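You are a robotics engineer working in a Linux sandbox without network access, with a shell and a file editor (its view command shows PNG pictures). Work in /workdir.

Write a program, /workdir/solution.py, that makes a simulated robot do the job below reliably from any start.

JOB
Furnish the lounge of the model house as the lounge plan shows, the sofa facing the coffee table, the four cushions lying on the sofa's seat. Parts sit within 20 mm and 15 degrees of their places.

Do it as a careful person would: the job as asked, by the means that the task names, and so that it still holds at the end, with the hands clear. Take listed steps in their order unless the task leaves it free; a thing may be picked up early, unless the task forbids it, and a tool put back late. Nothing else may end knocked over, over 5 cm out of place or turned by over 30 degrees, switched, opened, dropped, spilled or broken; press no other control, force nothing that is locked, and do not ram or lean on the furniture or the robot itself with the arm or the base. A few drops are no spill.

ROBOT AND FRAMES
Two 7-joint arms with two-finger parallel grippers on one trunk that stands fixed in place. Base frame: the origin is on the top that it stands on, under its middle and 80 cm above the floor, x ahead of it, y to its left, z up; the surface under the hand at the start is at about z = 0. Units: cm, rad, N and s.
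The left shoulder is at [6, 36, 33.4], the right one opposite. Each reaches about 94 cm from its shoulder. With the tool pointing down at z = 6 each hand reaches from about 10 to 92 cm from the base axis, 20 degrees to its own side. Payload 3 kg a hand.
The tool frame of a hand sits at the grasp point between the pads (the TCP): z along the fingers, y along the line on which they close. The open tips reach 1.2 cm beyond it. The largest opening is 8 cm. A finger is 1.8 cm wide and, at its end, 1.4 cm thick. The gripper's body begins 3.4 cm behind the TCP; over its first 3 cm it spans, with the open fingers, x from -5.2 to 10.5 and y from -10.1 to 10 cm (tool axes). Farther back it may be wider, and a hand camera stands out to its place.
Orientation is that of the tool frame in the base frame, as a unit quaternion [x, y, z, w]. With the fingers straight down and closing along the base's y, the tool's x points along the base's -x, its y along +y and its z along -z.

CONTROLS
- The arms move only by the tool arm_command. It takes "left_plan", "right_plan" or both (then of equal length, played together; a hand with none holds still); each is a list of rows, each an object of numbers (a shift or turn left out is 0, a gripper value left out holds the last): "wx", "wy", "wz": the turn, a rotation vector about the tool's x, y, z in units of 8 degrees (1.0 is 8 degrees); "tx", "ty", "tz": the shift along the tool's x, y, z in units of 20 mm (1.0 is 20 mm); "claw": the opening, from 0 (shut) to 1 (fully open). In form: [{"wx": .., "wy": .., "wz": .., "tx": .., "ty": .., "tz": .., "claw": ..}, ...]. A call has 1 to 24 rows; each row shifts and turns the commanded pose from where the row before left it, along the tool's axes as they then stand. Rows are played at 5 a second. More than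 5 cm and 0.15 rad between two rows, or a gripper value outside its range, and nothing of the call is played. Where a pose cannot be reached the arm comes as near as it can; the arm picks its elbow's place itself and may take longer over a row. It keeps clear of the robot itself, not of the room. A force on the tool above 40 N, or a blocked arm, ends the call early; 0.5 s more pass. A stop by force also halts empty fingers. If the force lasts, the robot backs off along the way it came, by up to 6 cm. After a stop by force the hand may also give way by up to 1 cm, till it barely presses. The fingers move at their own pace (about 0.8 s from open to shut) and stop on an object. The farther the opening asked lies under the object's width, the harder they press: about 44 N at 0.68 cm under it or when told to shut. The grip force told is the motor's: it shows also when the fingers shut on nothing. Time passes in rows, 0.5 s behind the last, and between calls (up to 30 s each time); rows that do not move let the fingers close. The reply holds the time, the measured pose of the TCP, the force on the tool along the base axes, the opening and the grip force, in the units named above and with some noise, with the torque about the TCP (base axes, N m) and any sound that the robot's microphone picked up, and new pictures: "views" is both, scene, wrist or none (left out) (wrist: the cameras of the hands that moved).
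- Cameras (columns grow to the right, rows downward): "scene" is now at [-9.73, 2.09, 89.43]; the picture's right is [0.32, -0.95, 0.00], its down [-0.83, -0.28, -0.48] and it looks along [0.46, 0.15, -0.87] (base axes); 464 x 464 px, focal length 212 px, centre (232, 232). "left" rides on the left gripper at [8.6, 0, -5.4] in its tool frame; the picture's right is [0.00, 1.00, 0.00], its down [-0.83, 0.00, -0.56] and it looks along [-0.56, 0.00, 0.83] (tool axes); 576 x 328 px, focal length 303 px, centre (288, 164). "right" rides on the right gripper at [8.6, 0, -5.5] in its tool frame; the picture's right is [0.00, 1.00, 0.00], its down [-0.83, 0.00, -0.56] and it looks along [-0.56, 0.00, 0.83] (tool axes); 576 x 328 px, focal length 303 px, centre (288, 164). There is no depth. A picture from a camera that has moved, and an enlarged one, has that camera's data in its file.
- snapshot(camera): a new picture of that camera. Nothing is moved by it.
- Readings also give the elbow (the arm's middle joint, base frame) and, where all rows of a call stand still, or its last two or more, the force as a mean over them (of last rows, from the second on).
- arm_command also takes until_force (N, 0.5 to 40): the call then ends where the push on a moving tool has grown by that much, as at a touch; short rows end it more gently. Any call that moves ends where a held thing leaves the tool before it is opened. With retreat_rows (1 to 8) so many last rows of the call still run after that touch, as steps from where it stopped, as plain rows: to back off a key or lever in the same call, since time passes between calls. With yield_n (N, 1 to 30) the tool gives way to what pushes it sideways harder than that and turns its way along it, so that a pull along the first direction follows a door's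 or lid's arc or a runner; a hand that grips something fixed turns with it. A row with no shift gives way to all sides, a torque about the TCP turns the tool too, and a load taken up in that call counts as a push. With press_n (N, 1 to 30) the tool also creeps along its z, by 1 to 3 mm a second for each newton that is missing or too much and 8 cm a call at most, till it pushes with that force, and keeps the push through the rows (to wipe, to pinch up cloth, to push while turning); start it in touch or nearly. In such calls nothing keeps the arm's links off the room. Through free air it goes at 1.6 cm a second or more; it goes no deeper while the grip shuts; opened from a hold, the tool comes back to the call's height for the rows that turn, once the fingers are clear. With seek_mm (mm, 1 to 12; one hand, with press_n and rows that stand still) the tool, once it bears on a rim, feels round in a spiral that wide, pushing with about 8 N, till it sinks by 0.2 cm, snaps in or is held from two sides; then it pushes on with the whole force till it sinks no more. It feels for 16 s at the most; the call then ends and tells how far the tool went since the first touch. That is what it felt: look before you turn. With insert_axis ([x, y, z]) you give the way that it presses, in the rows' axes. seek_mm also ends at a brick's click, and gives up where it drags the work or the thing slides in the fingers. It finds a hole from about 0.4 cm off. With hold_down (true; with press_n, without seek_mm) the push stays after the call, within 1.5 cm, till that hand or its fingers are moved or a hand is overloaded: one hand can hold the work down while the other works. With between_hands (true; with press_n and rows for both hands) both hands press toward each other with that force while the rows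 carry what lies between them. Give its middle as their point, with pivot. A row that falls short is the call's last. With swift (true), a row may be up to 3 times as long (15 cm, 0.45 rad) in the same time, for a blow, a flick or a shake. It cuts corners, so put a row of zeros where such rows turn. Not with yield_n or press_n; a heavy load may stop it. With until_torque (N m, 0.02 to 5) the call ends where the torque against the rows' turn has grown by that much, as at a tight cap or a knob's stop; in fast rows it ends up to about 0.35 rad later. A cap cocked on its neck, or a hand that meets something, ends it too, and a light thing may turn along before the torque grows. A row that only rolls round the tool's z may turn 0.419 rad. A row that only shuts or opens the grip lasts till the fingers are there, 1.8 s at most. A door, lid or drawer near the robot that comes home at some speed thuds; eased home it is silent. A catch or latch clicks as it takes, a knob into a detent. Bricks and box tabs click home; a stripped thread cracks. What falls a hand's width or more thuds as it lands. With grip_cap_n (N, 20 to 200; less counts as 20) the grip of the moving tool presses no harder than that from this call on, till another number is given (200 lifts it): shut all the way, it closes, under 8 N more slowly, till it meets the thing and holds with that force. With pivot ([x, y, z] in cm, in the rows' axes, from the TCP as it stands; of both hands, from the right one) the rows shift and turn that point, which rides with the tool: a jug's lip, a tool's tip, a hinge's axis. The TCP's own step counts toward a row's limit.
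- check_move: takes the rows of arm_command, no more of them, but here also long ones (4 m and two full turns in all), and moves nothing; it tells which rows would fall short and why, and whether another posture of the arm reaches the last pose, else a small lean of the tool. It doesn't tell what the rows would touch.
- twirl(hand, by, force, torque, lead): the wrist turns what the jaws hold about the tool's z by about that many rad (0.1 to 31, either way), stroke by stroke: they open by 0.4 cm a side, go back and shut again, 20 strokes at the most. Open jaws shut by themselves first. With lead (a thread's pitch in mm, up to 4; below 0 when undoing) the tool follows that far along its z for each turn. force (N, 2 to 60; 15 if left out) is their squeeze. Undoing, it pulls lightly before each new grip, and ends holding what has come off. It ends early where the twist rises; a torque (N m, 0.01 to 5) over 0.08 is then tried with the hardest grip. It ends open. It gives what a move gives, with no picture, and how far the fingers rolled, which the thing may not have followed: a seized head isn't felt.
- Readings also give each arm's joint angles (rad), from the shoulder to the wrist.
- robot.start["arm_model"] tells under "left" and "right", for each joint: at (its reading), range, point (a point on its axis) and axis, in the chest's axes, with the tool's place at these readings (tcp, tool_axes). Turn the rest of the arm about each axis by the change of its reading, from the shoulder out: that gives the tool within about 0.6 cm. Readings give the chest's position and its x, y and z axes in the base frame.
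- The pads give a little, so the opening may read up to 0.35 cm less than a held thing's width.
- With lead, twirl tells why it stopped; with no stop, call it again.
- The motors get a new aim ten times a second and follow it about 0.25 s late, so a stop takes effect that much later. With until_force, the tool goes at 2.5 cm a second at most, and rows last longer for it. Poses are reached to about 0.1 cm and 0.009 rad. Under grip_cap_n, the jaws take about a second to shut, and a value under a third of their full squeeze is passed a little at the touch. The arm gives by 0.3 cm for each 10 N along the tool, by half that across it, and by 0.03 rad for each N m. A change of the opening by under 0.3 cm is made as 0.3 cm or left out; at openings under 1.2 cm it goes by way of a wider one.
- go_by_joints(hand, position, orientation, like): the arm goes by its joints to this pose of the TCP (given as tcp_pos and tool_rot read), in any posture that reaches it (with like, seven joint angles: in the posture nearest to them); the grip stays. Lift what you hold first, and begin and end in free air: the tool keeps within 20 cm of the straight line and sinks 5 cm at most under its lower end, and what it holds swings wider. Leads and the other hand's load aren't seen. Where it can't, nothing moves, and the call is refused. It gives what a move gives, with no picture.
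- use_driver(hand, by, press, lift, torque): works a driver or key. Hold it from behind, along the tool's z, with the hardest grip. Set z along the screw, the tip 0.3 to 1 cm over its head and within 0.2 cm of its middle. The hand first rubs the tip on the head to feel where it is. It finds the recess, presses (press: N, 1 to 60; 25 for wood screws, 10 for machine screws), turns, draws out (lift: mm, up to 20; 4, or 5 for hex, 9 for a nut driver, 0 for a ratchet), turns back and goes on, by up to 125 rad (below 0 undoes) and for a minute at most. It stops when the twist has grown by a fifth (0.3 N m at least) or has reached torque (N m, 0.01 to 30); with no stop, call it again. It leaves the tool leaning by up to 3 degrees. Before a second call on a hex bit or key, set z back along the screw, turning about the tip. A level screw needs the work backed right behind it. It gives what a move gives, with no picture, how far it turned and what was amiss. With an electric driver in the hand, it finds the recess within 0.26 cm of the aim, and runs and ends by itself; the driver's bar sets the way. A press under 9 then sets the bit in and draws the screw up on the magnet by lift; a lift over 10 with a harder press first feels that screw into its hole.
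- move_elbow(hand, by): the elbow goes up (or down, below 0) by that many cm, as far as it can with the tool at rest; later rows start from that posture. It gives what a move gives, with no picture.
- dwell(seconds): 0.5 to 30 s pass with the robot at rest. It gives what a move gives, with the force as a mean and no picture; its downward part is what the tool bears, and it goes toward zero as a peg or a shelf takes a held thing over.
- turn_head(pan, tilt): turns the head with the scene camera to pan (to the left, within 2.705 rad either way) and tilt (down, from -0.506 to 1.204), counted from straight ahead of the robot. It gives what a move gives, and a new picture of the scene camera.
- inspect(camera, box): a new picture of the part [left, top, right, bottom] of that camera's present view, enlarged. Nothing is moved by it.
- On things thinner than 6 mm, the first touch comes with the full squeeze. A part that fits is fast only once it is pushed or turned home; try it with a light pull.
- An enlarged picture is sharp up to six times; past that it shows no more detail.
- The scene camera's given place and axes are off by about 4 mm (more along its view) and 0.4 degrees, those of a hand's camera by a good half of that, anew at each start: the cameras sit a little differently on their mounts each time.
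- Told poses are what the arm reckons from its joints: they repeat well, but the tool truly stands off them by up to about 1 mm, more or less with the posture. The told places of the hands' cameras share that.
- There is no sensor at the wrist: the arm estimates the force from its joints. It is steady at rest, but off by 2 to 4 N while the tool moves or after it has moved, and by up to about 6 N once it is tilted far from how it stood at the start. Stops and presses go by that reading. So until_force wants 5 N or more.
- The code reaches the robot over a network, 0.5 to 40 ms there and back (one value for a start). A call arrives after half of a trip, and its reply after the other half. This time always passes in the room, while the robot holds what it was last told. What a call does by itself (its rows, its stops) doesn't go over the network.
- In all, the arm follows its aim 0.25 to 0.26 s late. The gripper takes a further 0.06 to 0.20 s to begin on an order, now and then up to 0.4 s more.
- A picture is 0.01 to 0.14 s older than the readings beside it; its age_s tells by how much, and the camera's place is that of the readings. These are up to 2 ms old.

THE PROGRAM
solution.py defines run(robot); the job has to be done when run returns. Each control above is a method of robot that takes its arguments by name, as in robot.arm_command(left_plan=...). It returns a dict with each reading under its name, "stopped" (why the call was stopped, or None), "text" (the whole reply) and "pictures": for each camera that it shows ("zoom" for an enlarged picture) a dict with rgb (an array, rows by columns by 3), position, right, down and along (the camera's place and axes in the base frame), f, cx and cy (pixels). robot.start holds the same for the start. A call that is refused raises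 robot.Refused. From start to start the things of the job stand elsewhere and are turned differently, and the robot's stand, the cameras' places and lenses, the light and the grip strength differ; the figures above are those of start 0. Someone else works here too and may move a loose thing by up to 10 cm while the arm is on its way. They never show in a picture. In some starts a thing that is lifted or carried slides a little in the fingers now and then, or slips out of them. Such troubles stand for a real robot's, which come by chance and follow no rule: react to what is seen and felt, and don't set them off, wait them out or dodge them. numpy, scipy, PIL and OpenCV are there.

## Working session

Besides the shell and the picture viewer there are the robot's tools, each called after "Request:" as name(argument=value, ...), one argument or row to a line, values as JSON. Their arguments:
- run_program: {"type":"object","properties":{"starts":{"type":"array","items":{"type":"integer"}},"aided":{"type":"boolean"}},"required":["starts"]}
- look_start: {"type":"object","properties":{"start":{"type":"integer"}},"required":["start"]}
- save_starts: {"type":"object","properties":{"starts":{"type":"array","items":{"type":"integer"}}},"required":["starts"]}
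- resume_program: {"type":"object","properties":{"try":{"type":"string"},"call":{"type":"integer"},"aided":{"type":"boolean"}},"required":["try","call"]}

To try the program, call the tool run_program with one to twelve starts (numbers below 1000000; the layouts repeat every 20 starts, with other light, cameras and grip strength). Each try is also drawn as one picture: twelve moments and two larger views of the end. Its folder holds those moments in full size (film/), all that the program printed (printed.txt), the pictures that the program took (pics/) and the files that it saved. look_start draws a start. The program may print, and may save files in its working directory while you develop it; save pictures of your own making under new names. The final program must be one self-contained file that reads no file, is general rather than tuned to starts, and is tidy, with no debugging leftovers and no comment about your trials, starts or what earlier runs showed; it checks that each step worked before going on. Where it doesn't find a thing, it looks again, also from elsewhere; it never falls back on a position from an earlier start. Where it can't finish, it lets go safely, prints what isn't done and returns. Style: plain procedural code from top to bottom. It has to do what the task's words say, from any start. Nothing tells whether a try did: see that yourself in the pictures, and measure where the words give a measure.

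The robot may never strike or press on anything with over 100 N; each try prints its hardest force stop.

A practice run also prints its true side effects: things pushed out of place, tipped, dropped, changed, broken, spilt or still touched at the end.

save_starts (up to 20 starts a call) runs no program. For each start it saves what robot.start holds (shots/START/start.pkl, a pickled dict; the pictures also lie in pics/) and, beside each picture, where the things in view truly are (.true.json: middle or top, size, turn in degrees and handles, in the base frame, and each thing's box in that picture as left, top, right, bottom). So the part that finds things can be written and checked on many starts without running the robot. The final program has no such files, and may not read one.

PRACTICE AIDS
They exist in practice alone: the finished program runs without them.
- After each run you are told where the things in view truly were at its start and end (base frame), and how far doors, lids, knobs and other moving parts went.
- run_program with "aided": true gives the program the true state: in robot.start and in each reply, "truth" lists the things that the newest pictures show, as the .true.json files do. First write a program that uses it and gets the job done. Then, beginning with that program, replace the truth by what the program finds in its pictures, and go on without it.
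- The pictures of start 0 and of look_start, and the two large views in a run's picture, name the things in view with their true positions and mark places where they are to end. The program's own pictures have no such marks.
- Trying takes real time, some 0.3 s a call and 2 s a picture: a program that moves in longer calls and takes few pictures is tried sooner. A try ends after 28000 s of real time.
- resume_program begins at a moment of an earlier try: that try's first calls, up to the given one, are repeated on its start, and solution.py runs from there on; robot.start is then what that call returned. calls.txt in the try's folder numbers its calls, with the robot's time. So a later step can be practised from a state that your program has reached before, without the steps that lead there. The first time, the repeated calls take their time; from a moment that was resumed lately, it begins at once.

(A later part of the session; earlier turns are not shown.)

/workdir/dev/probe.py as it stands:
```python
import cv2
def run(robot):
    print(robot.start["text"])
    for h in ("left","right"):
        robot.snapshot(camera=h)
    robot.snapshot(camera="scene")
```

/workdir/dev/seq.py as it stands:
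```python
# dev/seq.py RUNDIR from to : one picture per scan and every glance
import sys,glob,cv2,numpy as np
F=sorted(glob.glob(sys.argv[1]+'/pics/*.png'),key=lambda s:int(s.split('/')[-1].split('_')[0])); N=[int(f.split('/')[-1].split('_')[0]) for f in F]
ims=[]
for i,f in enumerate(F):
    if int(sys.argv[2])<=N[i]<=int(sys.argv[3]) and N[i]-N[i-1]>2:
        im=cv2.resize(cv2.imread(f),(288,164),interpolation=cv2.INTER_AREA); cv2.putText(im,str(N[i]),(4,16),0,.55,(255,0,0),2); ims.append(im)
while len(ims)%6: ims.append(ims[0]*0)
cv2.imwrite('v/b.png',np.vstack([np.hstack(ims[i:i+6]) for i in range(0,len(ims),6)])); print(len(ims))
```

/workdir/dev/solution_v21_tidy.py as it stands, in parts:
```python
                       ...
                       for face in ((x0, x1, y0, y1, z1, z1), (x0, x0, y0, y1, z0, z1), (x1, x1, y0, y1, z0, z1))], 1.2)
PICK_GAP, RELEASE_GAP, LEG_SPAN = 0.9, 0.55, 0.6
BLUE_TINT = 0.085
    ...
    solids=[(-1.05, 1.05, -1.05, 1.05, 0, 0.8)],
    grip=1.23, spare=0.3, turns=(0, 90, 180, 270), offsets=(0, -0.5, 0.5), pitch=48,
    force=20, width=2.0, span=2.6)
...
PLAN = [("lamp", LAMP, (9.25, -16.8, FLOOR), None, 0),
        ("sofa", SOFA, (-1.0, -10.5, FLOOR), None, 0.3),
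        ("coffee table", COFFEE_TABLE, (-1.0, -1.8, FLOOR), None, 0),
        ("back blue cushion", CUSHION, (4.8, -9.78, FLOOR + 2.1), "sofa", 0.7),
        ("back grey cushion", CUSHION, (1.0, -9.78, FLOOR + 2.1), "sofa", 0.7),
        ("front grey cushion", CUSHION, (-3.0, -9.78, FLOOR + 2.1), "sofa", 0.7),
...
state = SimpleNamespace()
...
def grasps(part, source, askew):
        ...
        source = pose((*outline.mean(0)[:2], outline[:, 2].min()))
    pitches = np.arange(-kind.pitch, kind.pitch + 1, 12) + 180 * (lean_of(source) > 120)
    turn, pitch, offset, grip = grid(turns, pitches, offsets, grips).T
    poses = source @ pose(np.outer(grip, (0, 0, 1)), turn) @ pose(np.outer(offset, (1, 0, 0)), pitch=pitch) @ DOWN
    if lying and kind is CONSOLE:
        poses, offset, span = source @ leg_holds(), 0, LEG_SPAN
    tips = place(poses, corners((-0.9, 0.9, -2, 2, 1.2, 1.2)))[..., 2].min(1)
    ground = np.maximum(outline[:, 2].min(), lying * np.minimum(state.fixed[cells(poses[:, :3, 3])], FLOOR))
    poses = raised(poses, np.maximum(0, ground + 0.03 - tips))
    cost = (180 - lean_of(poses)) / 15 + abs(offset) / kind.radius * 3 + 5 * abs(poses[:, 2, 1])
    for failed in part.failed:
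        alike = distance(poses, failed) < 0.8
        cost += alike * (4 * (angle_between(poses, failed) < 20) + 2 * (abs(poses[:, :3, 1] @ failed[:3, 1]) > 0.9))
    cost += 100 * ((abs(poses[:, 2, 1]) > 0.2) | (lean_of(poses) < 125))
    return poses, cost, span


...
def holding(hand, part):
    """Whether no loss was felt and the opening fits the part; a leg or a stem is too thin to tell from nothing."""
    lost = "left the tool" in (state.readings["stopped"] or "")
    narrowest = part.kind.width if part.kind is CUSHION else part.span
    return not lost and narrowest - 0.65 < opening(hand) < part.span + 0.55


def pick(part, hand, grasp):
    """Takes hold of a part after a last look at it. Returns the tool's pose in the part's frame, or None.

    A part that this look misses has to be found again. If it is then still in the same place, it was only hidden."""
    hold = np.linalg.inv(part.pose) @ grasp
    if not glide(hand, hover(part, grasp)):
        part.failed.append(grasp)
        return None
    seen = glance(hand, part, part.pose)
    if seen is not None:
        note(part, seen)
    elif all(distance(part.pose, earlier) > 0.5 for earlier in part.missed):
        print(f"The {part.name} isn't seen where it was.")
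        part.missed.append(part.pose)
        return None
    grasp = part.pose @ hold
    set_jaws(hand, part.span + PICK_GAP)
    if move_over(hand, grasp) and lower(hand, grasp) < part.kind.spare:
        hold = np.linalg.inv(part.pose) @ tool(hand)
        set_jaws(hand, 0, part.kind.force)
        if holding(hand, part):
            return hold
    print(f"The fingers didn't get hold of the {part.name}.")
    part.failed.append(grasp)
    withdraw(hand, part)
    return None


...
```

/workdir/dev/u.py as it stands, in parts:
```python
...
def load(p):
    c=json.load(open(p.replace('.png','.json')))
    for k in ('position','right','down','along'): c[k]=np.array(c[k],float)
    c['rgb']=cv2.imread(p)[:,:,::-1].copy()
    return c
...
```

Request:
resume_program(
  try="runs/063_start239",
  call=223,
)

```text
start 239: the program ran to its end; ended at 677 s after 130 calls; force stops 0; side effects: none; picture: runs/067_start239/film.png
truly, at the start (base frame, cm): miniature grey sofa middle [30.0, 63.0, 3.2], turned 0.0 degrees; miniature cushion middle [48.5, 4.3, 0.5], turned 136.0 degrees; miniature console table middle [32.6, 18.2, 1.9], turned -109.0 degrees; miniature floor lamp middle [32.2, 0.7, 4.2], turned -175.0 degrees; miniature coffee table middle [40.8, 8.0, 1.1], turned 12.0 degrees; keep box lid middle [65.6, 0.0, 5.9], turned to -0.0 degrees (shut 0.0, open 105.0); floor veneer strip middle [52.0, 2.5, 0.1], turned 0.0 degrees; floor veneer strip middle [52.0, -0.7, 0.1], turned 2.0 degrees; miniature armchair middle [48.0, 10.5, 1.8], turned -10.0 degrees; resin armchair print middle [48.5, -11.1, 2.2], turned 0.0 degrees; wooden keep box middle [66.0, 0.0, 2.8], turned -90.0 degrees; soft dusting brush middle [37.5, -4.6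, 0.5], turned -1.0 degrees; miniature armchair middle [47.5, 18.5, 1.8], turned 5.0 degrees; steel drip tray middle [48.5, -14.6, 0.6], turned -90.0 degrees; miniature box tree middle [59.7, 51.3, 12.8], turned -90.0 degrees; sanding block middle [66.0, -13.5, 1.5], turned 0.0 degrees
truly, at the end (base frame, cm): miniature grey sofa middle [44.2, 50.8, 3.2], turned -90.0 degrees; miniature cushion middle [40.8, 6.0, 0.4], turned 50.0 degrees; miniature console table middle [32.6, 18.2, 1.9], turned -109.0 degrees; miniature coffee table middle [44.1, 59.1, 2.3], turned 90.0 degrees; miniature vase middle [33.5, 8.0, 0.9], turned -90.0 degrees; miniature fruit bowl middle [33.5, 4.5, 0.4], turned -90.0 degrees; miniature armchair middle [48.0, 10.5, 1.8], turned -10.0 degrees; soft dusting brush middle [37.5, -4.6, 0.5], turned -1.0 degrees; floor veneer strip middle [52.0, 2.5, 0.1], turned 0.0 degrees; floor veneer strip middle [52.0, -0.7, 0.1], turned 2.0 degrees; log dish middle [23.5, -1.5, 0.7], turned -90.0 degrees; resin armchair print middle [48.5, -11.1, 2.2], turned 0.0 degrees; steel drip tray middle [48.5, -14.6, 0.6], turned -90.0 degrees; plywood floor panel middle [36.5, -19.0, 0.5], turned -89.0 degrees; keep box lid middle [65.6, 0.0, 5.9], turned to -0.0 degrees (shut 0.0, open 105.0); white brick panel middle [24.5, -16.0, 0.5], turned -88.0 degrees
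truly, parts that move: keep box lid turns from 0 (shut) to 105 (open) degrees: -0 at the start, -0 to -0 on the way, -0 at the end
1.23 at 1.26 w 1.92 g 17.7 None carried False 1.18 0.1 F 0.2
1.23 at 1.93 w 0.0 g 33.4 None carried True 0.0 33.2 F -0.9
1.3 at 1.31 w 1.92 g 18.0 None carried True 1.92 18.4 F -0.9
1.3 at 1.31 w 1.92 g 17.9 None carried True 1.92 17.9 F -0.2
1.35 at 1.33 w 1.92 g 17.5 None carried True 1.92 18.0 F -0.9
1.35 at 1.38 w 1.92 g 17.5 None carried True 1.92 17.6 F -0.2
1.4 at 1.45 w 1.92 g 18.2 None carried True 1.92 17.9 F 0.3
1.4 at 1.36 w 1.92 g 17.5 None carried True 1.92 17.8 F -1.4
1.45 at 1.39 w 1.92 g 17.8 None carried True 1.92 17.8 F -0.4
1.45 at 1.47 w 1.92 g 17.6 None carried True 1.92 17.6 F -0.5
1.5 at 1.51 w 1.92 g 17.0 None carried True 1.92 16.8 F -1.1
1.5 at 1.49 w 1.92 g 17.5 None carried True 1.92 17.8 F -1.2
1.55 at 1.63 w 0.0 g 0.1 None carried True 0.0 0.1 F -0.1
1.55 at 1.62 w 0.0 g 22.0 None carried True 0.0 22.1 F -0.7
1.6 at 1.60 w 0.0 g 28.5 None carried True 0.0 28.4 F -1.0
1.6 at 1.59 w 0.0 g 21.9 None carried True 0.0 22.5 F -0.9
1.7 at 1.67 w 0.0 g 22.5 None carried True 0.0 21.6 F 0.2
1.7 at 1.70 w 0.0 g 29.0 None carried True 0.0 28.5 F 0.1
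```

```bash
cd /workdir
cat > solution.py <<'E'
def run(robot):
    print("\n".join(l for l in robot.start["text"].split("\n") if any(k in l for k in ("stop","tcp_pos","width","contact"))))
E
cp solution.py dev/probe.py
```

```text
(no output)
```

Request:
resume_program(
  try="runs/063_start239",
  call=378,
)

```text
start 239: the program ran to its end; ended at 672 s after 0 calls; force stops 0; side effects: console is still touched; picture: runs/068_start239/film.png
truly, at the start (base frame, cm): miniature grey sofa middle [30.0, 63.0, 3.2], turned 0.0 degrees; miniature cushion middle [48.5, 4.3, 0.5], turned 136.0 degrees; miniature console table middle [32.6, 18.2, 1.9], turned -109.0 degrees; miniature floor lamp middle [32.2, 0.7, 4.2], turned -175.0 degrees; miniature coffee table middle [40.8, 8.0, 1.1], turned 12.0 degrees; keep box lid middle [65.6, 0.0, 5.9], turned to -0.0 degrees (shut 0.0, open 105.0); floor veneer strip middle [52.0, 2.5, 0.1], turned 0.0 degrees; floor veneer strip middle [52.0, -0.7, 0.1], turned 2.0 degrees; miniature armchair middle [48.0, 10.5, 1.8], turned -10.0 degrees; resin armchair print middle [48.5, -11.1, 2.2], turned 0.0 degrees; wooden keep box middle [66.0, 0.0, 2.8], turned -90.0 degrees; soft dusting brush middle [37.5, -4.6, 0.5], turned -1.0 degrees; miniature armchair middle [47.5, 18.5, 1.8], turned 5.0 degrees; steel drip tray middle [48.5, -14.6, 0.6], turned -90.0 degrees; miniature box tree middle [59.7, 51.3, 12.8], turned -90.0 degrees; sanding block middle [66.0, -13.5, 1.5], turned 0.0 degrees
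truly, at the end (base frame, cm): miniature grey sofa middle [44.2, 50.8, 3.2], turned -90.0 degrees; miniature cushion middle [49.8, 52.2, 3.7], turned 91.0 degrees; miniature console table middle [44.3, 44.4, 3.1], turned -90.0 degrees; miniature coffee table middle [44.1, 59.1, 2.3], turned 90.0 degrees; model house middle [45.0, 61.0, 20.6], turned -90.0 degrees; miniature armchair middle [47.5, 18.5, 1.8], turned 5.0 degrees; miniature rug middle [62.4, 16.2, 0.1], its own corners [[55.4, 21.6, 0.1], [55.3, 11.8, 0.1], [69.2, 11.0, 0.1], [69.3, 20.8, 0.1]], 100% lying open; miniature armchair middle [48.0, 10.5, 1.8], turned -10.0 degrees; miniature dining table middle [42.8, 79.4, 3.4], turned -90.0 degrees; miniature vase middle [33.5, 8.0, 0.9], turned -90.0 degrees; miniature fruit bowl middle [33.5, 4.5, 0.4], turned -90.0 degrees; floor veneer strip middle [52.0, 2.5, 0.1], turned 0.0 degrees
truly, parts that move: keep box lid turns from 0 (shut) to 105 (open) degrees: -0 at the start, -0 to -0 on the way, -0 at the end; curing box door turns from 0 (shut) to 115 (open) degrees: 0 at the start, 0 to 0 on the way, 0 at the end
left_tcp_pos: [45.03, 44.46, 4.89]
left_contact_force: [0.2, 0.2, 0.9]
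left_gripper_width: 2.33
right_tcp_pos: [32.11, -62.05, 59.99]
right_contact_force: [1.1, -1.1, -1.8]
right_gripper_width: 7.96
stopped in row 11 (left hand): the force on the tool changed by as much as was asked; the commanded pose now lies on the row's line, as far along as the tool got
```

Request:
resume_program(
  try="runs/063_start239",
  call=467,
)

```text
start 239: the program ran to its end; ended at 792 s after 0 calls; force stops 0; side effects: book is still touched; picture: runs/069_start239/film.png
truly, at the start (base frame, cm): miniature grey sofa middle [30.0, 63.0, 3.2], turned 0.0 degrees; miniature cushion middle [48.5, 4.3, 0.5], turned 136.0 degrees; miniature console table middle [32.6, 18.2, 1.9], turned -109.0 degrees; miniature floor lamp middle [32.2, 0.7, 4.2], turned -175.0 degrees; miniature coffee table middle [40.8, 8.0, 1.1], turned 12.0 degrees; keep box lid middle [65.6, 0.0, 5.9], turned to -0.0 degrees (shut 0.0, open 105.0); floor veneer strip middle [52.0, 2.5, 0.1], turned 0.0 degrees; floor veneer strip middle [52.0, -0.7, 0.1], turned 2.0 degrees; miniature armchair middle [48.0, 10.5, 1.8], turned -10.0 degrees; resin armchair print middle [48.5, -11.1, 2.2], turned 0.0 degrees; wooden keep box middle [66.0, 0.0, 2.8], turned -90.0 degrees; soft dusting brush middle [37.5, -4.6, 0.5], turned -1.0 degrees; miniature armchair middle [47.5, 18.5, 1.8], turned 5.0 degrees; steel drip tray middle [48.5, -14.6, 0.6], turned -90.0 degrees; miniature box tree middle [59.7, 51.3, 12.8], turned -90.0 degrees; sanding block middle [66.0, -13.5, 1.5], turned 0.0 degrees
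truly, at the end (base frame, cm): miniature grey sofa middle [44.2, 50.8, 3.2], turned -90.0 degrees; miniature cushion middle [38.2, 52.1, 3.7], turned -89.0 degrees; miniature cushion middle [46.0, 52.2, 3.7], turned 90.0 degrees; miniature cushion middle [49.8, 52.2, 3.7], turned 91.0 degrees; miniature console table middle [44.3, 44.4, 3.1], turned -90.0 degrees; miniature coffee table middle [44.1, 59.1, 2.3], turned 90.0 degrees; log dish middle [23.5, -1.5, 0.7], turned -90.0 degrees; soft dusting brush middle [37.5, -4.6, 0.5], turned -1.0 degrees; white brick panel middle [24.5, -16.0, 0.5], turned -88.0 degrees; miniature armchair middle [48.0, 10.5, 1.8], turned -10.0 degrees; floor veneer strip middle [52.0, 2.5, 0.1], turned 0.0 degrees; plywood floor panel middle [36.5, -19.0, 0.5], turned -89.0 degrees; floor veneer strip middle [52.0, -0.7, 0.1], turned 2.0 degrees; resin armchair print middle [48.5, -11.1, 2.2], turned 0.0 degrees; steel drip tray middle [48.5, -14.6, 0.6], turned -90.0 degrees; resin footstool print middle [48.5, -18.6, 1.5], turned 0.0 degrees
truly, parts that move: keep box lid turns from 0 (shut) to 105 (open) degrees: -0 at the start, -0 to -0 on the way, -0 at the end
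left_tcp_pos: [25.83, 5.29, 1.64]
left_contact_force: [0.2, 0.8, 0.3]
left_gripper_width: 2.89
right_tcp_pos: [32.12, -62.02, 59.97]
right_contact_force: [-0.4, -1.4, -1.4]
right_gripper_width: 7.96
stopped in row 11 (left hand): the force on the tool changed by as much as was asked; the commanded pose now lies on the row's line, as far along as the tool got
```

Request:
resume_program(
  try="runs/063_start239",
  call=499,
)

```text
start 239: the program ran to its end; ended at 843 s after 0 calls; force stops 0; side effects: none; picture: runs/070_start239/film.png
truly, at the start (base frame, cm): miniature grey sofa middle [30.0, 63.0, 3.2], turned 0.0 degrees; miniature cushion middle [48.5, 4.3, 0.5], turned 136.0 degrees; miniature console table middle [32.6, 18.2, 1.9], turned -109.0 degrees; miniature floor lamp middle [32.2, 0.7, 4.2], turned -175.0 degrees; miniature coffee table middle [40.8, 8.0, 1.1], turned 12.0 degrees; keep box lid middle [65.6, 0.0, 5.9], turned to -0.0 degrees (shut 0.0, open 105.0); floor veneer strip middle [52.0, 2.5, 0.1], turned 0.0 degrees; floor veneer strip middle [52.0, -0.7, 0.1], turned 2.0 degrees; miniature armchair middle [48.0, 10.5, 1.8], turned -10.0 degrees; resin armchair print middle [48.5, -11.1, 2.2], turned 0.0 degrees; wooden keep box middle [66.0, 0.0, 2.8], turned -90.0 degrees; soft dusting brush middle [37.5, -4.6, 0.5], turned -1.0 degrees; miniature armchair middle [47.5, 18.5, 1.8], turned 5.0 degrees; steel drip tray middle [48.5, -14.6, 0.6], turned -90.0 degrees; miniature box tree middle [59.7, 51.3, 12.8], turned -90.0 degrees; sanding block middle [66.0, -13.5, 1.5], turned 0.0 degrees
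truly, at the end (base frame, cm): miniature grey sofa middle [44.2, 50.6, 3.2], turned -90.0 degrees; miniature cushion middle [42.3, 51.8, 3.7], turned 90.0 degrees; miniature console table middle [44.3, 44.4, 3.1], turned -90.0 degrees; miniature coffee table middle [44.1, 59.1, 2.3], turned 90.0 degrees; model house middle [45.0, 61.0, 20.6], turned -90.0 degrees; miniature armchair middle [47.5, 18.5, 1.8], turned 5.0 degrees; miniature rug middle [62.4, 16.2, 0.1], its own corners [[55.4, 21.6, 0.1], [55.3, 11.8, 0.1], [69.2, 11.0, 0.1], [69.3, 20.8, 0.1]], 100% lying open; miniature armchair middle [48.0, 10.5, 1.8], turned -10.0 degrees; miniature vase middle [33.5, 8.0, 0.9], turned -90.0 degrees; miniature book middle [28.0, 9.0, 0.2], turned -105.0 degrees; floor veneer strip middle [52.0, 2.5, 0.1], turned 0.0 degrees; miniature fruit bowl middle [33.5, 4.5, 0.4], turned -90.0 degrees; miniature book middle [28.6, 6.3, 0.2], turned -80.0 degrees
truly, parts that move: keep box lid turns from 0 (shut) to 105 (open) degrees: -0 at the start, -0 to -0 on the way, -0 at the end
left_tcp_pos: [47.81, 44.41, 6.51]
left_contact_force: [0.0, -0.2, -1.2]
left_gripper_width: 2.92
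right_tcp_pos: [32.12, -62.03, 59.97]
right_contact_force: [0.2, 0.2, -0.6]
right_gripper_width: 7.96
```

Request:
resume_program(
  try="runs/063_start239",
  call=505,
)

```text
start 239: the program ran to its end; ended at 855 s after 0 calls; force stops 0; side effects: console is still touched; picture: runs/071_start239/film.png
truly, at the start (base frame, cm): miniature grey sofa middle [30.0, 63.0, 3.2], turned 0.0 degrees; miniature cushion middle [48.5, 4.3, 0.5], turned 136.0 degrees; miniature console table middle [32.6, 18.2, 1.9], turned -109.0 degrees; miniature floor lamp middle [32.2, 0.7, 4.2], turned -175.0 degrees; miniature coffee table middle [40.8, 8.0, 1.1], turned 12.0 degrees; keep box lid middle [65.6, 0.0, 5.9], turned to -0.0 degrees (shut 0.0, open 105.0); floor veneer strip middle [52.0, 2.5, 0.1], turned 0.0 degrees; floor veneer strip middle [52.0, -0.7, 0.1], turned 2.0 degrees; miniature armchair middle [48.0, 10.5, 1.8], turned -10.0 degrees; resin armchair print middle [48.5, -11.1, 2.2], turned 0.0 degrees; wooden keep box middle [66.0, 0.0, 2.8], turned -90.0 degrees; soft dusting brush middle [37.5, -4.6, 0.5], turned -1.0 degrees; miniature armchair middle [47.5, 18.5, 1.8], turned 5.0 degrees; steel drip tray middle [48.5, -14.6, 0.6], turned -90.0 degrees; miniature box tree middle [59.7, 51.3, 12.8], turned -90.0 degrees; sanding block middle [66.0, -13.5, 1.5], turned 0.0 degrees
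truly, at the end (base frame, cm): miniature grey sofa middle [44.2, 50.6, 3.2], turned -90.0 degrees; miniature cushion middle [46.0, 52.0, 3.7], turned 91.0 degrees; miniature cushion middle [42.3, 51.8, 3.7], turned 90.0 degrees; miniature cushion middle [49.8, 52.1, 3.7], turned 91.0 degrees; miniature console table middle [44.2, 44.4, 3.1], turned -90.0 degrees; miniature floor lamp middle [54.2, 44.2, 5.4], turned -91.0 degrees; miniature coffee table middle [44.1, 59.1, 2.3], turned 90.0 degrees; model house middle [45.0, 61.0, 20.6], turned -90.0 degrees; miniature armchair middle [47.5, 18.5, 1.8], turned 5.0 degrees; miniature rug middle [62.4, 16.2, 0.1], its own corners [[55.4, 21.6, 0.1], [55.3, 11.8, 0.1], [69.2, 11.0, 0.1], [69.3, 20.8, 0.1]], 100% lying open; miniature armchair middle [48.0, 10.5, 1.8], turned -10.0 degrees; floor veneer strip middle [52.0, 2.5, 0.1], turned 0.0 degrees
truly, parts that move: keep box lid turns from 0 (shut) to 105 (open) degrees: -0 at the start, -0 to -0 on the way, -0 at the end
left_tcp_pos: [47.83, 44.13, 6.15]
left_contact_force: [-0.7, -0.2, 0.3]
left_gripper_width: 0.0
right_tcp_pos: [32.12, -62.03, 59.97]
right_contact_force: [0.2, 0.2, -0.7]
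right_gripper_width: 7.96
```

```bash
cd /workdir && python3 - <<'E'
def sub(path,a,b):
    s=open(path).read(); assert s.count(a)==1,(a,s.count(a)); open(path,'w').write(s.replace(a,b))
sub('src/g_work.py','ground + 0.03 - tips','ground + TIP_GAP - tips')
sub('src/g_work.py','''        if holding(hand, part):
            return hold''','''        if not state.readings["stopped"] and holding(hand, part):
            return hold''')
sub('src/b_models.py','PICK_GAP, RELEASE_GAP, LEG_SPAN = 0.9, 0.55, 0.6','PICK_GAP, RELEASE_GAP, TIP_GAP, LEG_SPAN = 0.9, 0.55, 0.08, 0.6')
sub('src/b_models.py','grip=1.23, spare=0.3,','grip=1.28, spare=0.25,')
E
dev/build.sh; cp -r src dev/src_v22; cp solution.py dev/solution_v22_tidy.py; diff dev/solution_v21_tidy.py solution.py; md5sum solution.py
```

```text
1303 solution.py
216c216
< PICK_GAP, RELEASE_GAP, LEG_SPAN = 0.9, 0.55, 0.6
---
> PICK_GAP, RELEASE_GAP, TIP_GAP, LEG_SPAN = 0.9, 0.55, 0.08, 0.6
274c274
<     grip=1.23, spare=0.3, turns=(0, 90, 180, 270), offsets=(0, -0.5, 0.5), pitch=48,
---
>     grip=1.28, spare=0.25, turns=(0, 90, 180, 270), offsets=(0, -0.5, 0.5), pitch=48,
981c981
<     poses = raised(poses, np.maximum(0, ground + 0.03 - tips))
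---
>     poses = raised(poses, np.maximum(0, ground + TIP_GAP - tips))
1118c1118
<         if holding(hand, part):
---
>         if not state.readings["stopped"] and holding(hand, part):
02905b5f254b3795b5249decb563857c  solution.py
```

Request:
run_program(
  starts=[224,227,228,230,246,251],
)

```text
start 224: the program ran to its end; ended at 1701 s after 975 calls; force stops 0; side effects: none; picture: runs/072_start224/film.png
truly, at the start (base frame, cm): miniature grey sofa middle [30.0, 28.0, 3.2], turned 0.0 degrees; miniature cushion middle [19.3, -14.8, 0.4], turned 176.0 degrees; miniature console table middle [35.0, -16.2, 1.9], turned -92.0 degrees; miniature floor lamp middle [42.4, -25.6, 4.2], turned 79.0 degrees; miniature coffee table middle [35.1, -21.5, 1.1], turned -90.0 degrees; miniature box tree middle [59.7, 16.3, 12.8], turned -90.0 degrees; keep box lid middle [65.6, -35.0, 5.9], turned to -0.0 degrees (shut 0.0, open 105.0); wooden keep box middle [66.0, -35.0, 2.8], turned -90.0 degrees; model house middle [45.0, 26.0, 20.6], turned -90.0 degrees; miniature log middle [58.9, 17.8, 4.7], turned -90.0 degrees; miniature log middle [58.7, 17.0, 4.4], turned -90.0 degrees; floor veneer strip middle [52.0, -35.7, 0.1], turned 2.0 degrees; floor veneer strip middle [52.0, -32.5, 0.1], turned 0.0 degrees; miniature log middle [59.0, 18.5, 4.4], turned -90.0 degrees; resin armchair print middle [48.5, -46.1, 2.2], turned 0.0 degrees; sanding block middle [66.0, -48.5, 1.5], turned 0.0 degrees
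truly, at the end (base frame, cm): miniature grey sofa middle [44.1, 15.8, 3.2], turned -90.0 degrees; miniature cushion middle [38.1, 17.2, 3.7], turned -179.0 degrees; miniature cushion middle [42.0, 17.2, 3.7], turned -180.0 degrees; miniature cushion middle [45.9, 17.2, 3.7], turned 0.0 degrees; miniature cushion middle [49.7, 17.2, 3.7], turned 90.0 degrees; miniature console table middle [44.2, 9.5, 3.1], turned 90.0 degrees; miniature potted palm middle [47.6, 9.5, 6.0], turned -92.0 degrees; miniature floor lamp middle [54.3, 9.1, 5.4], turned -89.0 degrees; miniature coffee table middle [44.1, 24.1, 2.3], turned -90.0 degrees
truly, parts that move: keep box lid turns from 0 (shut) to 105 (open) degrees: -0 at the start, -0 to -0 on the way, -0 at the end; engraver hood turns from 0 (shut) to 135 (open) degrees: -0 at the start, -0 to -0 on the way, -0 at the end; right work clamp turns from 0 (shut) to 90 (open) degrees: 90 at the start, 90 to 90 on the way, 90 at the end; curing box door turns from 0 (shut) to 115 (open) degrees: 0 at the start, 0 to 0 on the way, 0 at the end; miniature lamp switch slides from 0 (shut) to 4 (open) mm: 0 at the start, 0 to 0 on the way, 0 at the end
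The console slipped out of the fingers.
The palm isn't seen where it was.
The lounge is furnished as the plan shows.

start 227: the program ran to its end; ended at 824 s after 496 calls; force stops 0; side effects: none; picture: runs/072_start227/film.png
truly, at the start (base frame, cm): miniature grey sofa middle [30.0, 48.0, 3.2], turned 0.0 degrees; miniature console table middle [35.5, 5.6, 1.9], turned -90.0 degrees; miniature coffee table middle [33.8, 0.3, 1.1], turned -101.0 degrees; keep box lid middle [65.6, -15.0, 5.9], turned to -0.0 degrees (shut 0.0, open 105.0); wooden keep box middle [66.0, -15.0, 2.8], turned -90.0 degrees; miniature rug middle [62.4, 1.2, 0.1], its own corners [[55.4, 6.6, 0.1], [55.3, -3.2, 0.1], [69.2, -4.0, 0.1], [69.3, 5.8, 0.1]], 100% lying open; miniature box tree middle [59.7, 36.3, 12.8], turned -90.0 degrees; floor veneer strip middle [52.0, -12.5, 0.1], turned 0.0 degrees; miniature armchair middle [48.0, -4.5, 1.8], turned -10.0 degrees; floor veneer strip middle [52.0, -15.7, 0.1], turned 2.0 degrees; sanding block middle [66.0, -28.5, 1.5], turned 0.0 degrees; model house middle [45.0, 46.0, 20.6], turned -90.0 degrees; miniature armchair middle [47.5, 3.5, 1.8], turned 5.0 degrees; resin armchair print middle [48.5, -26.1, 2.2], turned 0.0 degrees; miniature log middle [58.9, 37.8, 4.7], turned -90.0 degrees; miniature log middle [58.7, 37.0, 4.4], turned -90.0 degrees
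truly, at the end (base frame, cm): miniature grey sofa middle [44.1, 36.0, 3.2], turned -89.0 degrees; miniature cushion middle [49.7, 37.4, 3.7], turned 91.0 degrees; miniature cushion middle [46.0, 37.4, 3.7], turned 2.0 degrees; miniature cushion middle [42.0, 37.2, 3.7], turned -180.0 degrees; miniature cushion middle [37.9, 37.4, 3.7], turned -89.0 degrees; miniature console table middle [44.2, 29.6, 3.1], turned -89.0 degrees; miniature potted palm middle [47.5, 29.7, 6.0], turned -91.0 degrees; miniature floor lamp middle [54.3, 29.1, 5.4], turned -88.0 degrees; miniature coffee table middle [44.0, 44.2, 2.3], turned -90.0 degrees
truly, parts that move: keep box lid turns from 0 (shut) to 105 (open) degrees: -0 at the start, -0 to -0 on the way, -0 at the end; curing box door turns from 0 (shut) to 115 (open) degrees: 0 at the start, 0 to 0 on the way, 0 at the end; miniature lamp switch slides from 0 (shut) to 4 (open) mm: 0 at the start, 0 to 0 on the way, -0 at the end
The lounge is furnished as the plan shows.

start 228: the program ran to its end; ended at 777 s after 424 calls; force stops 0; side effects: none; picture: runs/072_start228/film.png
truly, at the start (base frame, cm): miniature grey sofa middle [30.0, 28.0, 3.2], turned 0.0 degrees; miniature console table middle [35.2, -15.9, 1.9], turned -86.0 degrees; miniature floor lamp middle [46.5, -30.8, 4.3], turned 83.0 degrees; miniature coffee table middle [35.9, -21.7, 1.1], turned -98.0 degrees; miniature box tree middle [59.7, 16.3, 12.8], turned -90.0 degrees; keep box lid middle [65.6, -35.0, 5.9], turned to -0.0 degrees (shut 0.0, open 105.0); miniature log middle [58.9, 17.8, 4.7], turned -90.0 degrees; miniature log middle [58.7, 17.0, 4.4], turned -90.0 degrees; resin armchair print middle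 [48.5, -46.1, 2.2], turned 0.0 degrees; floor veneer strip middle [52.0, -35.7, 0.1], turned 2.0 degrees; miniature log middle [59.0, 18.5, 4.4], turned -90.0 degrees; wooden keep box middle [66.0, -35.0, 2.8], turned -90.0 degrees; floor veneer strip middle [51.4, -30.2, 0.1], turned 0.0 degrees; miniature log middle [58.7, 18.4, 3.5], turned -90.0 degrees; miniature armchair middle [48.0, -24.5, 1.8], turned -10.0 degrees; model house middle [45.0, 26.0, 20.6], turned -90.0 degrees
truly, at the end (base frame, cm): miniature grey sofa middle [44.0, 15.8, 3.2], turned -90.0 degrees; miniature cushion middle [37.8, 17.1, 3.7], turned 0.0 degrees; miniature cushion middle [45.7, 17.1, 3.7], turned -179.0 degrees; miniature cushion middle [42.0, 17.1, 3.7], turned -179.0 degrees; miniature cushion middle [49.5, 17.1, 3.7], turned 90.0 degrees; miniature console table middle [43.8, 9.4, 3.1], turned -90.0 degrees; miniature potted palm middle [47.3, 9.4, 6.0], turned -91.0 degrees; miniature floor lamp middle [54.3, 9.1, 5.4], turned -90.0 degrees; miniature coffee table middle [44.0, 24.1, 2.3], turned -90.0 degrees
truly, parts that move: keep box lid turns from 0 (shut) to 105 (open) degrees: -0 at the start, -0 to -0 on the way, -0 at the end; curing box door turns from 0 (shut) to 115 (open) degrees: 0 at the start, 0 to 0 on the way, 0 at the end; engraver hood turns from 0 (shut) to 135 (open) degrees: -0 at the start, -0 to -0 on the way, -0 at the end; right work clamp turns from 0 (shut) to 90 (open) degrees: 90 at the start, 90 to 90 on the way, 90 at the end; miniature lamp switch slides from 0 (shut) to 4 (open) mm: 0 at the start, 0 to 0 on the way, 0 at the end
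The lounge is furnished as the plan shows.

start 230: the program ran to its end; ended at 1668 s after 1541 calls; force stops 1, the hardest at 40 N; side effects: palm on the floor; picture: runs/072_start230/film.png
truly, at the start (base frame, cm): miniature grey sofa middle [30.0, 48.0, 3.2], turned 0.0 degrees; miniature console table middle [36.4, 6.0, 1.9], turned -98.0 degrees; miniature potted palm middle [45.5, -14.7, 0.7], turned 99.0 degrees; miniature floor lamp middle [33.6, -3.6, 4.2], turned -12.0 degrees; miniature coffee table middle [39.1, -2.2, 1.1], turned 8.0 degrees; miniature box tree middle [59.7, 36.3, 12.8], turned -90.0 degrees; model house middle [45.0, 46.0, 20.6], turned -90.0 degrees; miniature log middle [58.9, 37.8, 4.7], turned -90.0 degrees; miniature log middle [59.0, 38.5, 4.4], turned -90.0 degrees; miniature log middle [58.7, 37.0, 4.4], turned -90.0 degrees; miniature log middle [58.7, 38.4, 3.5], turned -90.0 degrees; miniature log middle [59.0, 36.5, 3.4], turned -90.0 degrees; miniature dining chair middle [45.9, 60.9, 3.5], turned -91.0 degrees; miniature dining table middle [42.8, 64.4, 3.4], turned -90.0 degrees; miniature armchair middle [48.0, -4.5, 1.8], turned -10.0 degrees; miniature armchair middle [47.5, 3.5, 1.8], turned 5.0 degrees
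truly, at the end (base frame, cm): miniature grey sofa middle [43.9, 35.7, 3.2], turned -91.0 degrees; miniature cushion middle [49.9, 36.9, 3.7], turned 180.0 degrees; miniature cushion middle [46.2, 36.9, 3.7], turned 90.0 degrees; miniature cushion middle [42.3, 37.2, 3.7], turned 90.0 degrees; miniature cushion middle [38.4, 37.2, 3.7], turned -1.0 degrees; miniature console table middle [44.1, 29.3, 3.1], turned -90.0 degrees; miniature floor lamp middle [54.5, 29.2, 5.4], turned -92.0 degrees; miniature coffee table middle [44.1, 44.0, 2.3], turned 90.0 degrees
truly, parts that move: keep box lid turns from 0 (shut) to 105 (open) degrees: -0 at the start, -0 to -0 on the way, -0 at the end; curing box door turns from 0 (shut) to 115 (open) degrees: 0 at the start, 0 to 0 on the way, 0 at the end; miniature lamp switch slides from 0 (shut) to 4 (open) mm: 0 at the start, 0 to 0 on the way, 0 at the end
The palm slipped out of the fingers.
Not done: palm

start 246: the program ran to its end; ended at 755 s after 432 calls; force stops 0; side effects: none; picture: runs/072_start246/film.png
truly, at the start (base frame, cm): miniature grey sofa middle [30.0, 53.0, 3.2], turned 0.0 degrees; miniature cushion middle [50.0, -5.6, 0.4], turned -24.0 degrees; miniature console table middle [30.6, 9.9, 1.9], turned -81.0 degrees; miniature floor lamp middle [23.4, -3.3, 4.2], turned 88.0 degrees; miniature coffee table middle [39.6, 3.4, 1.1], turned -105.0 degrees; miniature box tree middle [59.7, 41.3, 12.8], turned -90.0 degrees; model house middle [45.0, 51.0, 20.6], turned -90.0 degrees; miniature log middle [58.9, 42.8, 4.7], turned -90.0 degrees; miniature dining chair middle [39.0, 65.8, 3.5], turned -90.0 degrees; miniature log middle [59.0, 43.5, 4.4], turned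 -90.0 degrees; miniature log middle [58.7, 42.0, 4.4], turned -90.0 degrees; miniature dining chair middle [42.4, 66.0, 3.5], turned -90.0 degrees; miniature log middle [58.7, 43.4, 3.5], turned -90.0 degrees; miniature dining chair middle [45.9, 65.9, 3.5], turned -90.0 degrees; miniature log middle [58.9, 44.0, 3.4], turned -90.0 degrees; miniature dining table middle [42.8, 69.4, 3.4], turned -90.0 degrees
truly, at the end (base frame, cm): miniature grey sofa middle [43.9, 40.8, 3.2], turned -90.0 degrees; miniature cushion middle [37.9, 42.1, 3.7], turned 0.0 degrees; miniature cushion middle [45.8, 42.1, 3.7], turned -89.0 degrees; miniature cushion middle [41.8, 42.3, 3.7], turned 89.0 degrees; miniature cushion middle [49.5, 42.0, 3.7], turned 0.0 degrees; miniature console table middle [43.8, 34.4, 3.1], turned -91.0 degrees; miniature potted palm middle [46.9, 34.6, 6.0], turned -91.0 degrees; miniature floor lamp middle [54.3, 34.1, 5.4], turned -89.0 degrees; miniature coffee table middle [43.9, 49.0, 2.3], turned -90.0 degrees
truly, parts that move: keep box lid turns from 0 (shut) to 105 (open) degrees: -0 at the start, -0 to -0 on the way, -0 at the end; curing box door turns from 0 (shut) to 115 (open) degrees: 0 at the start, 0 to 0 on the way, 0 at the end; miniature lamp switch slides from 0 (shut) to 4 (open) mm: 0 at the start, 0 to 0 on the way, 0 at the end
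The lounge is furnished as the plan shows.

start 251: the program ran to its end; ended at 953 s after 602 calls; force stops 0; side effects: none; picture: runs/072_start251/film.png
truly, at the start (base frame, cm): miniature grey sofa middle [25.0, 58.0, 3.2], turned 0.0 degrees; miniature console table middle [29.5, 15.3, 1.9], turned -105.0 degrees; miniature coffee table middle [35.0, 5.5, 1.1], turned -80.0 degrees; miniature box tree middle [54.7, 46.3, 12.8], turned -90.0 degrees; model house middle [40.0, 56.0, 20.6], turned -90.0 degrees; miniature log middle [53.9, 47.8, 4.7], turned -90.0 degrees; miniature log middle [53.7, 47.0, 4.4], turned -90.0 degrees; miniature log middle [54.0, 48.5, 4.4], turned -90.0 degrees; miniature log middle [54.0, 46.5, 3.4], turned -90.0 degrees; miniature log middle [53.9, 49.0, 3.4], turned -90.0 degrees; keep box lid middle [60.6, -5.0, 5.9], turned to -0.0 degrees (shut 0.0, open 105.0); miniature armchair middle [43.0, 5.5, 1.8], turned -10.0 degrees; miniature armchair middle [42.5, 13.5, 1.8], turned 5.0 degrees; floor veneer strip middle [47.0, -2.5, 0.1], turned 0.0 degrees; miniature rug middle [57.4, 11.2, 0.1], its own corners [[50.4, 16.6, 0.1], [50.3, 6.8, 0.1], [64.2, 6.0, 0.1], [64.3, 15.8, 0.1]], 100% lying open; floor veneer strip middle [47.0, -5.7, 0.1], turned 2.0 degrees
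truly, at the end (base frame, cm): miniature grey sofa middle [39.2, 45.9, 3.2], turned -90.0 degrees; miniature cushion middle [44.5, 47.1, 3.7], turned 0.0 degrees; miniature cushion middle [41.0, 47.3, 3.7], turned -179.0 degrees; miniature cushion middle [37.0, 47.4, 3.7], turned 90.0 degrees; miniature cushion middle [32.9, 47.2, 3.7], turned 0.0 degrees; miniature console table middle [39.1, 39.7, 3.1], turned -90.0 degrees; miniature potted palm middle [42.4, 39.8, 6.0], turned -90.0 degrees; miniature floor lamp middle [49.3, 39.1, 5.4], turned -81.0 degrees; miniature coffee table middle [38.9, 54.4, 2.3], turned -90.0 degrees
truly, parts that move: keep box lid turns from 0 (shut) to 105 (open) degrees: -0 at the start, -0 to -0 on the way, -0 at the end; curing box door turns from 0 (shut) to 115 (open) degrees: 0 at the start, 0 to 0 on the way, 0 at the end; miniature lamp switch slides from 0 (shut) to 4 (open) mm: 0 at the start, 0 to 0 on the way, 0 at the end
The lounge is furnished as the plan shows.
```

View /workdir/runs/072_start230/film.png

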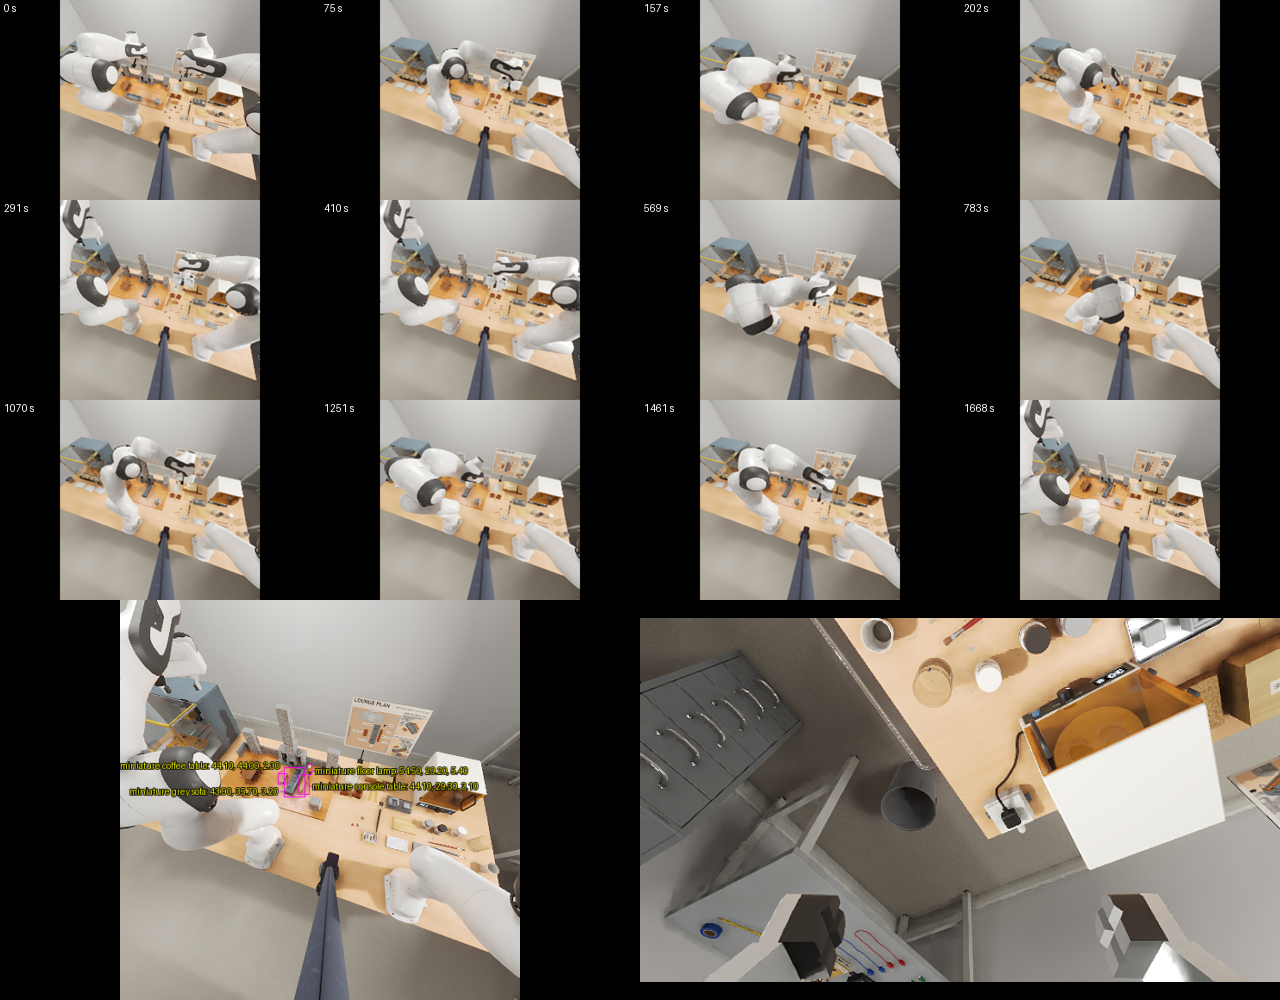

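```bash
cd /workdir
python3 - <<'E'
r='072_start230'
L=[l.split() for l in open(f'runs/{r}/calls.txt')]
out=[];p=0
for l in L:
    t=float(l[1]); n=int(l[0])
    if 330<n<560: out.append('%s%s%.1f'%(l[0]+':' if n%10==0 else '',{'arm_command':'a','snapshot':'S','check_move':'c','go_by_joints':'J','inspect':'I'}.get(l[3],l[3]),t-p))
    p=t
print(r,' '.join(out))
E
ls runs/072_start230/pics | wc -l; ls runs/072_start230/pics | sort -n | sed -n '200,204p;$p'; python3 dev/seq.py runs/072_start230 330 560
```

```text
072_start230 a0.9 a1.3 a0.9 a0.7 a1.4 I0.0 c0.3 a4.3 J2.9 340:c0.1 a4.9 c0.0 I0.0 a0.9 I0.0 a1.2 I0.0 a1.9 I0.0 350:c3.8 c0.1 a2.5 S0.0 a3.0 a0.7 a5.3 a2.9 a3.3 a1.4 360:a1.9 a4.5 a0.7 a2.7 a2.9 a0.9 a1.4 a1.3 a0.7 a1.1 370:S0.0 c0.2 a4.6 J1.0 c0.1 a4.5 c0.0 I0.0 a1.2 I0.0 380:a1.3 I0.0 a1.3 I0.0 c15.0 a5.3 J0.9 c0.1 c0.1 a5.6 390:a2.0 I0.0 a3.2 a0.7 a4.5 a2.7 a1.2 a1.1 a5.4 a0.9 400:a0.7 a1.3 a2.7 a0.9 a1.3 a0.9 a0.8 a1.3 I0.0 c0.2 410:a1.9 c0.0 I0.1 a0.9 I0.0 a1.3 I0.0 a1.3 I0.0 c4.5 420:c0.1 a5.3 a0.7 I0.0 a3.2 a0.7 a4.6 a2.9 a1.5 a1.2 430:a5.3 a4.1 a0.9 a1.3 a0.9 a0.7 a1.4 c0.1 a5.3 a1.6 440:J1.6 c0.0 a4.5 c0.0 I0.1 a0.9 I0.0 a1.3 I0.0 a1.9 450:I0.0 c0.8 a2.1 c0.0 S0.0 a1.7 S0.0 a1.9 S0.0 a1.9 460:S0.0 c0.6 a2.7 c0.0 S0.1 a0.9 S0.0 a1.1 S0.1 a1.1 470:S0.0 c0.7 a2.2 c0.0 S0.1 a0.9 S0.0 a1.9 S0.0 a1.9 480:S0.0 c0.7 a2.2 c0.1 S0.0 a1.1 S0.0 a1.2 S0.1 a1.2 490:S0.0 c0.6 a1.6 c0.0 S0.0 a0.9 S0.0 a1.2 S0.0 a1.1 500:S0.1 c0.7 a1.8 c0.0 S0.0 a0.9 S0.0 a1.2 S0.0 a1.1 510:S0.0 c0.6 a3.7 c0.0 S0.1 a1.6 S0.0 a1.9 S0.0 a1.2 520:S0.0 c0.8 a5.4 a1.7 c0.0 S0.0 a1.0 S0.0 a1.3 S0.0 530:a1.9 S0.0 c0.7 a4.9 c0.0 S0.0 a1.1 S0.0 a1.9 S0.0 540:a1.9 S0.0 c0.6 a1.8 c0.0 S0.1 a0.9 S0.0 a1.3 S0.0 550:a1.1 S0.0 c0.8 a1.7 c0.0 S0.0 a1.2 S0.0 a1.3 S0.0
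1048
500_left.png
504_left.json
504_left.png
506_left.json
506_left.png
1589_zoom.png
24
```

```bash
cd /workdir && python3 - <<'E'
import glob,json,cv2,numpy as np
F=sorted(glob.glob('runs/072_start230/pics/*.png'),key=lambda s:int(s.split('/')[-1].split('_')[0]))
L=[l.split() for l in open('runs/072_start230/calls.txt')]
P=[int(l[0]) for l in L if l[3] in('snapshot','inspect')]
F=[f for f in F if not f.split('/')[-1].startswith('000')]
print(len(F),len(P))
ims=[]
for f,c in zip(F,P):
    if c in (377,391,408,412,414,416,418,423,444,454,464,474):
        j=json.load(open(f[:-4]+'.json')); print(c,f.split('/')[-1],{k:j[k] for k in j if k in('position','along')})
        im=cv2.resize(cv2.imread(f),(480,273),interpolation=cv2.INTER_AREA); cv2.putText(im,str(c),(4,16),0,.55,(255,0,0),2); ims.append(im)
while len(ims)%4: ims.append(ims[0]*0)
cv2.imwrite('v/b.png',np.vstack([np.hstack(ims[i:i+4]) for i in range(0,len(ims),4)]))
E
cat > solution.py <<'E'
def run(robot):
    print("\n".join(l for l in robot.start["text"].split("\n") if not any(k in l for k in ("chest","joint","moment"))))
    for c in ("left","right","scene"): robot.snapshot(camera=c)
E
cp solution.py dev/probe.py
```

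```text
521 521
377 414_zoom.png {'position': [39.05, -14.9, 33.62], 'along': [0.1767, -0.0004, -0.9842]}
391 429_zoom.png {'position': [35.47, -17.36, 8.3], 'along': [0.8498, 0.211, -0.483]}
408 447_zoom.png {'position': [30.26, 1.88, 17.29], 'along': [-0.2389, -0.0031, -0.971]}
412 451_zoom.png {'position': [30.91, 2.06, 34.54], 'along': [0.0032, -0.0043, -1.0]}
414 453_zoom.png {'position': [36.96, 2.0, 34.55], 'along': [0.0013, -0.0048, -1.0]}
416 455_zoom.png {'position': [27.79, 7.18, 34.44], 'along': [0.0108, -0.0022, -1.0]}
418 457_zoom.png {'position': [27.86, -3.25, 34.51], 'along': [0.0074, 0.0051, -1.0]}
423 462_zoom.png {'position': [35.95, 8.81, 12.43], 'along': [-0.3142, -0.4706, -0.8245]}
444 484_zoom.png {'position': [40.35, 15.53, 38.12], 'along': [0.0029, -0.0038, -1.0]}
454 494_left.png {'position': [34.72, 15.44, 38.06], 'along': [0.178, -0.0045, -0.984]}
464 504_left.png {'position': [40.53, 15.45, 38.05], 'along': [0.0039, 0.0004, -1.0]}
474 514_left.png {'position': [44.82, -7.04, 33.08], 'along': [0.3417, -0.005, -0.9398]}
```

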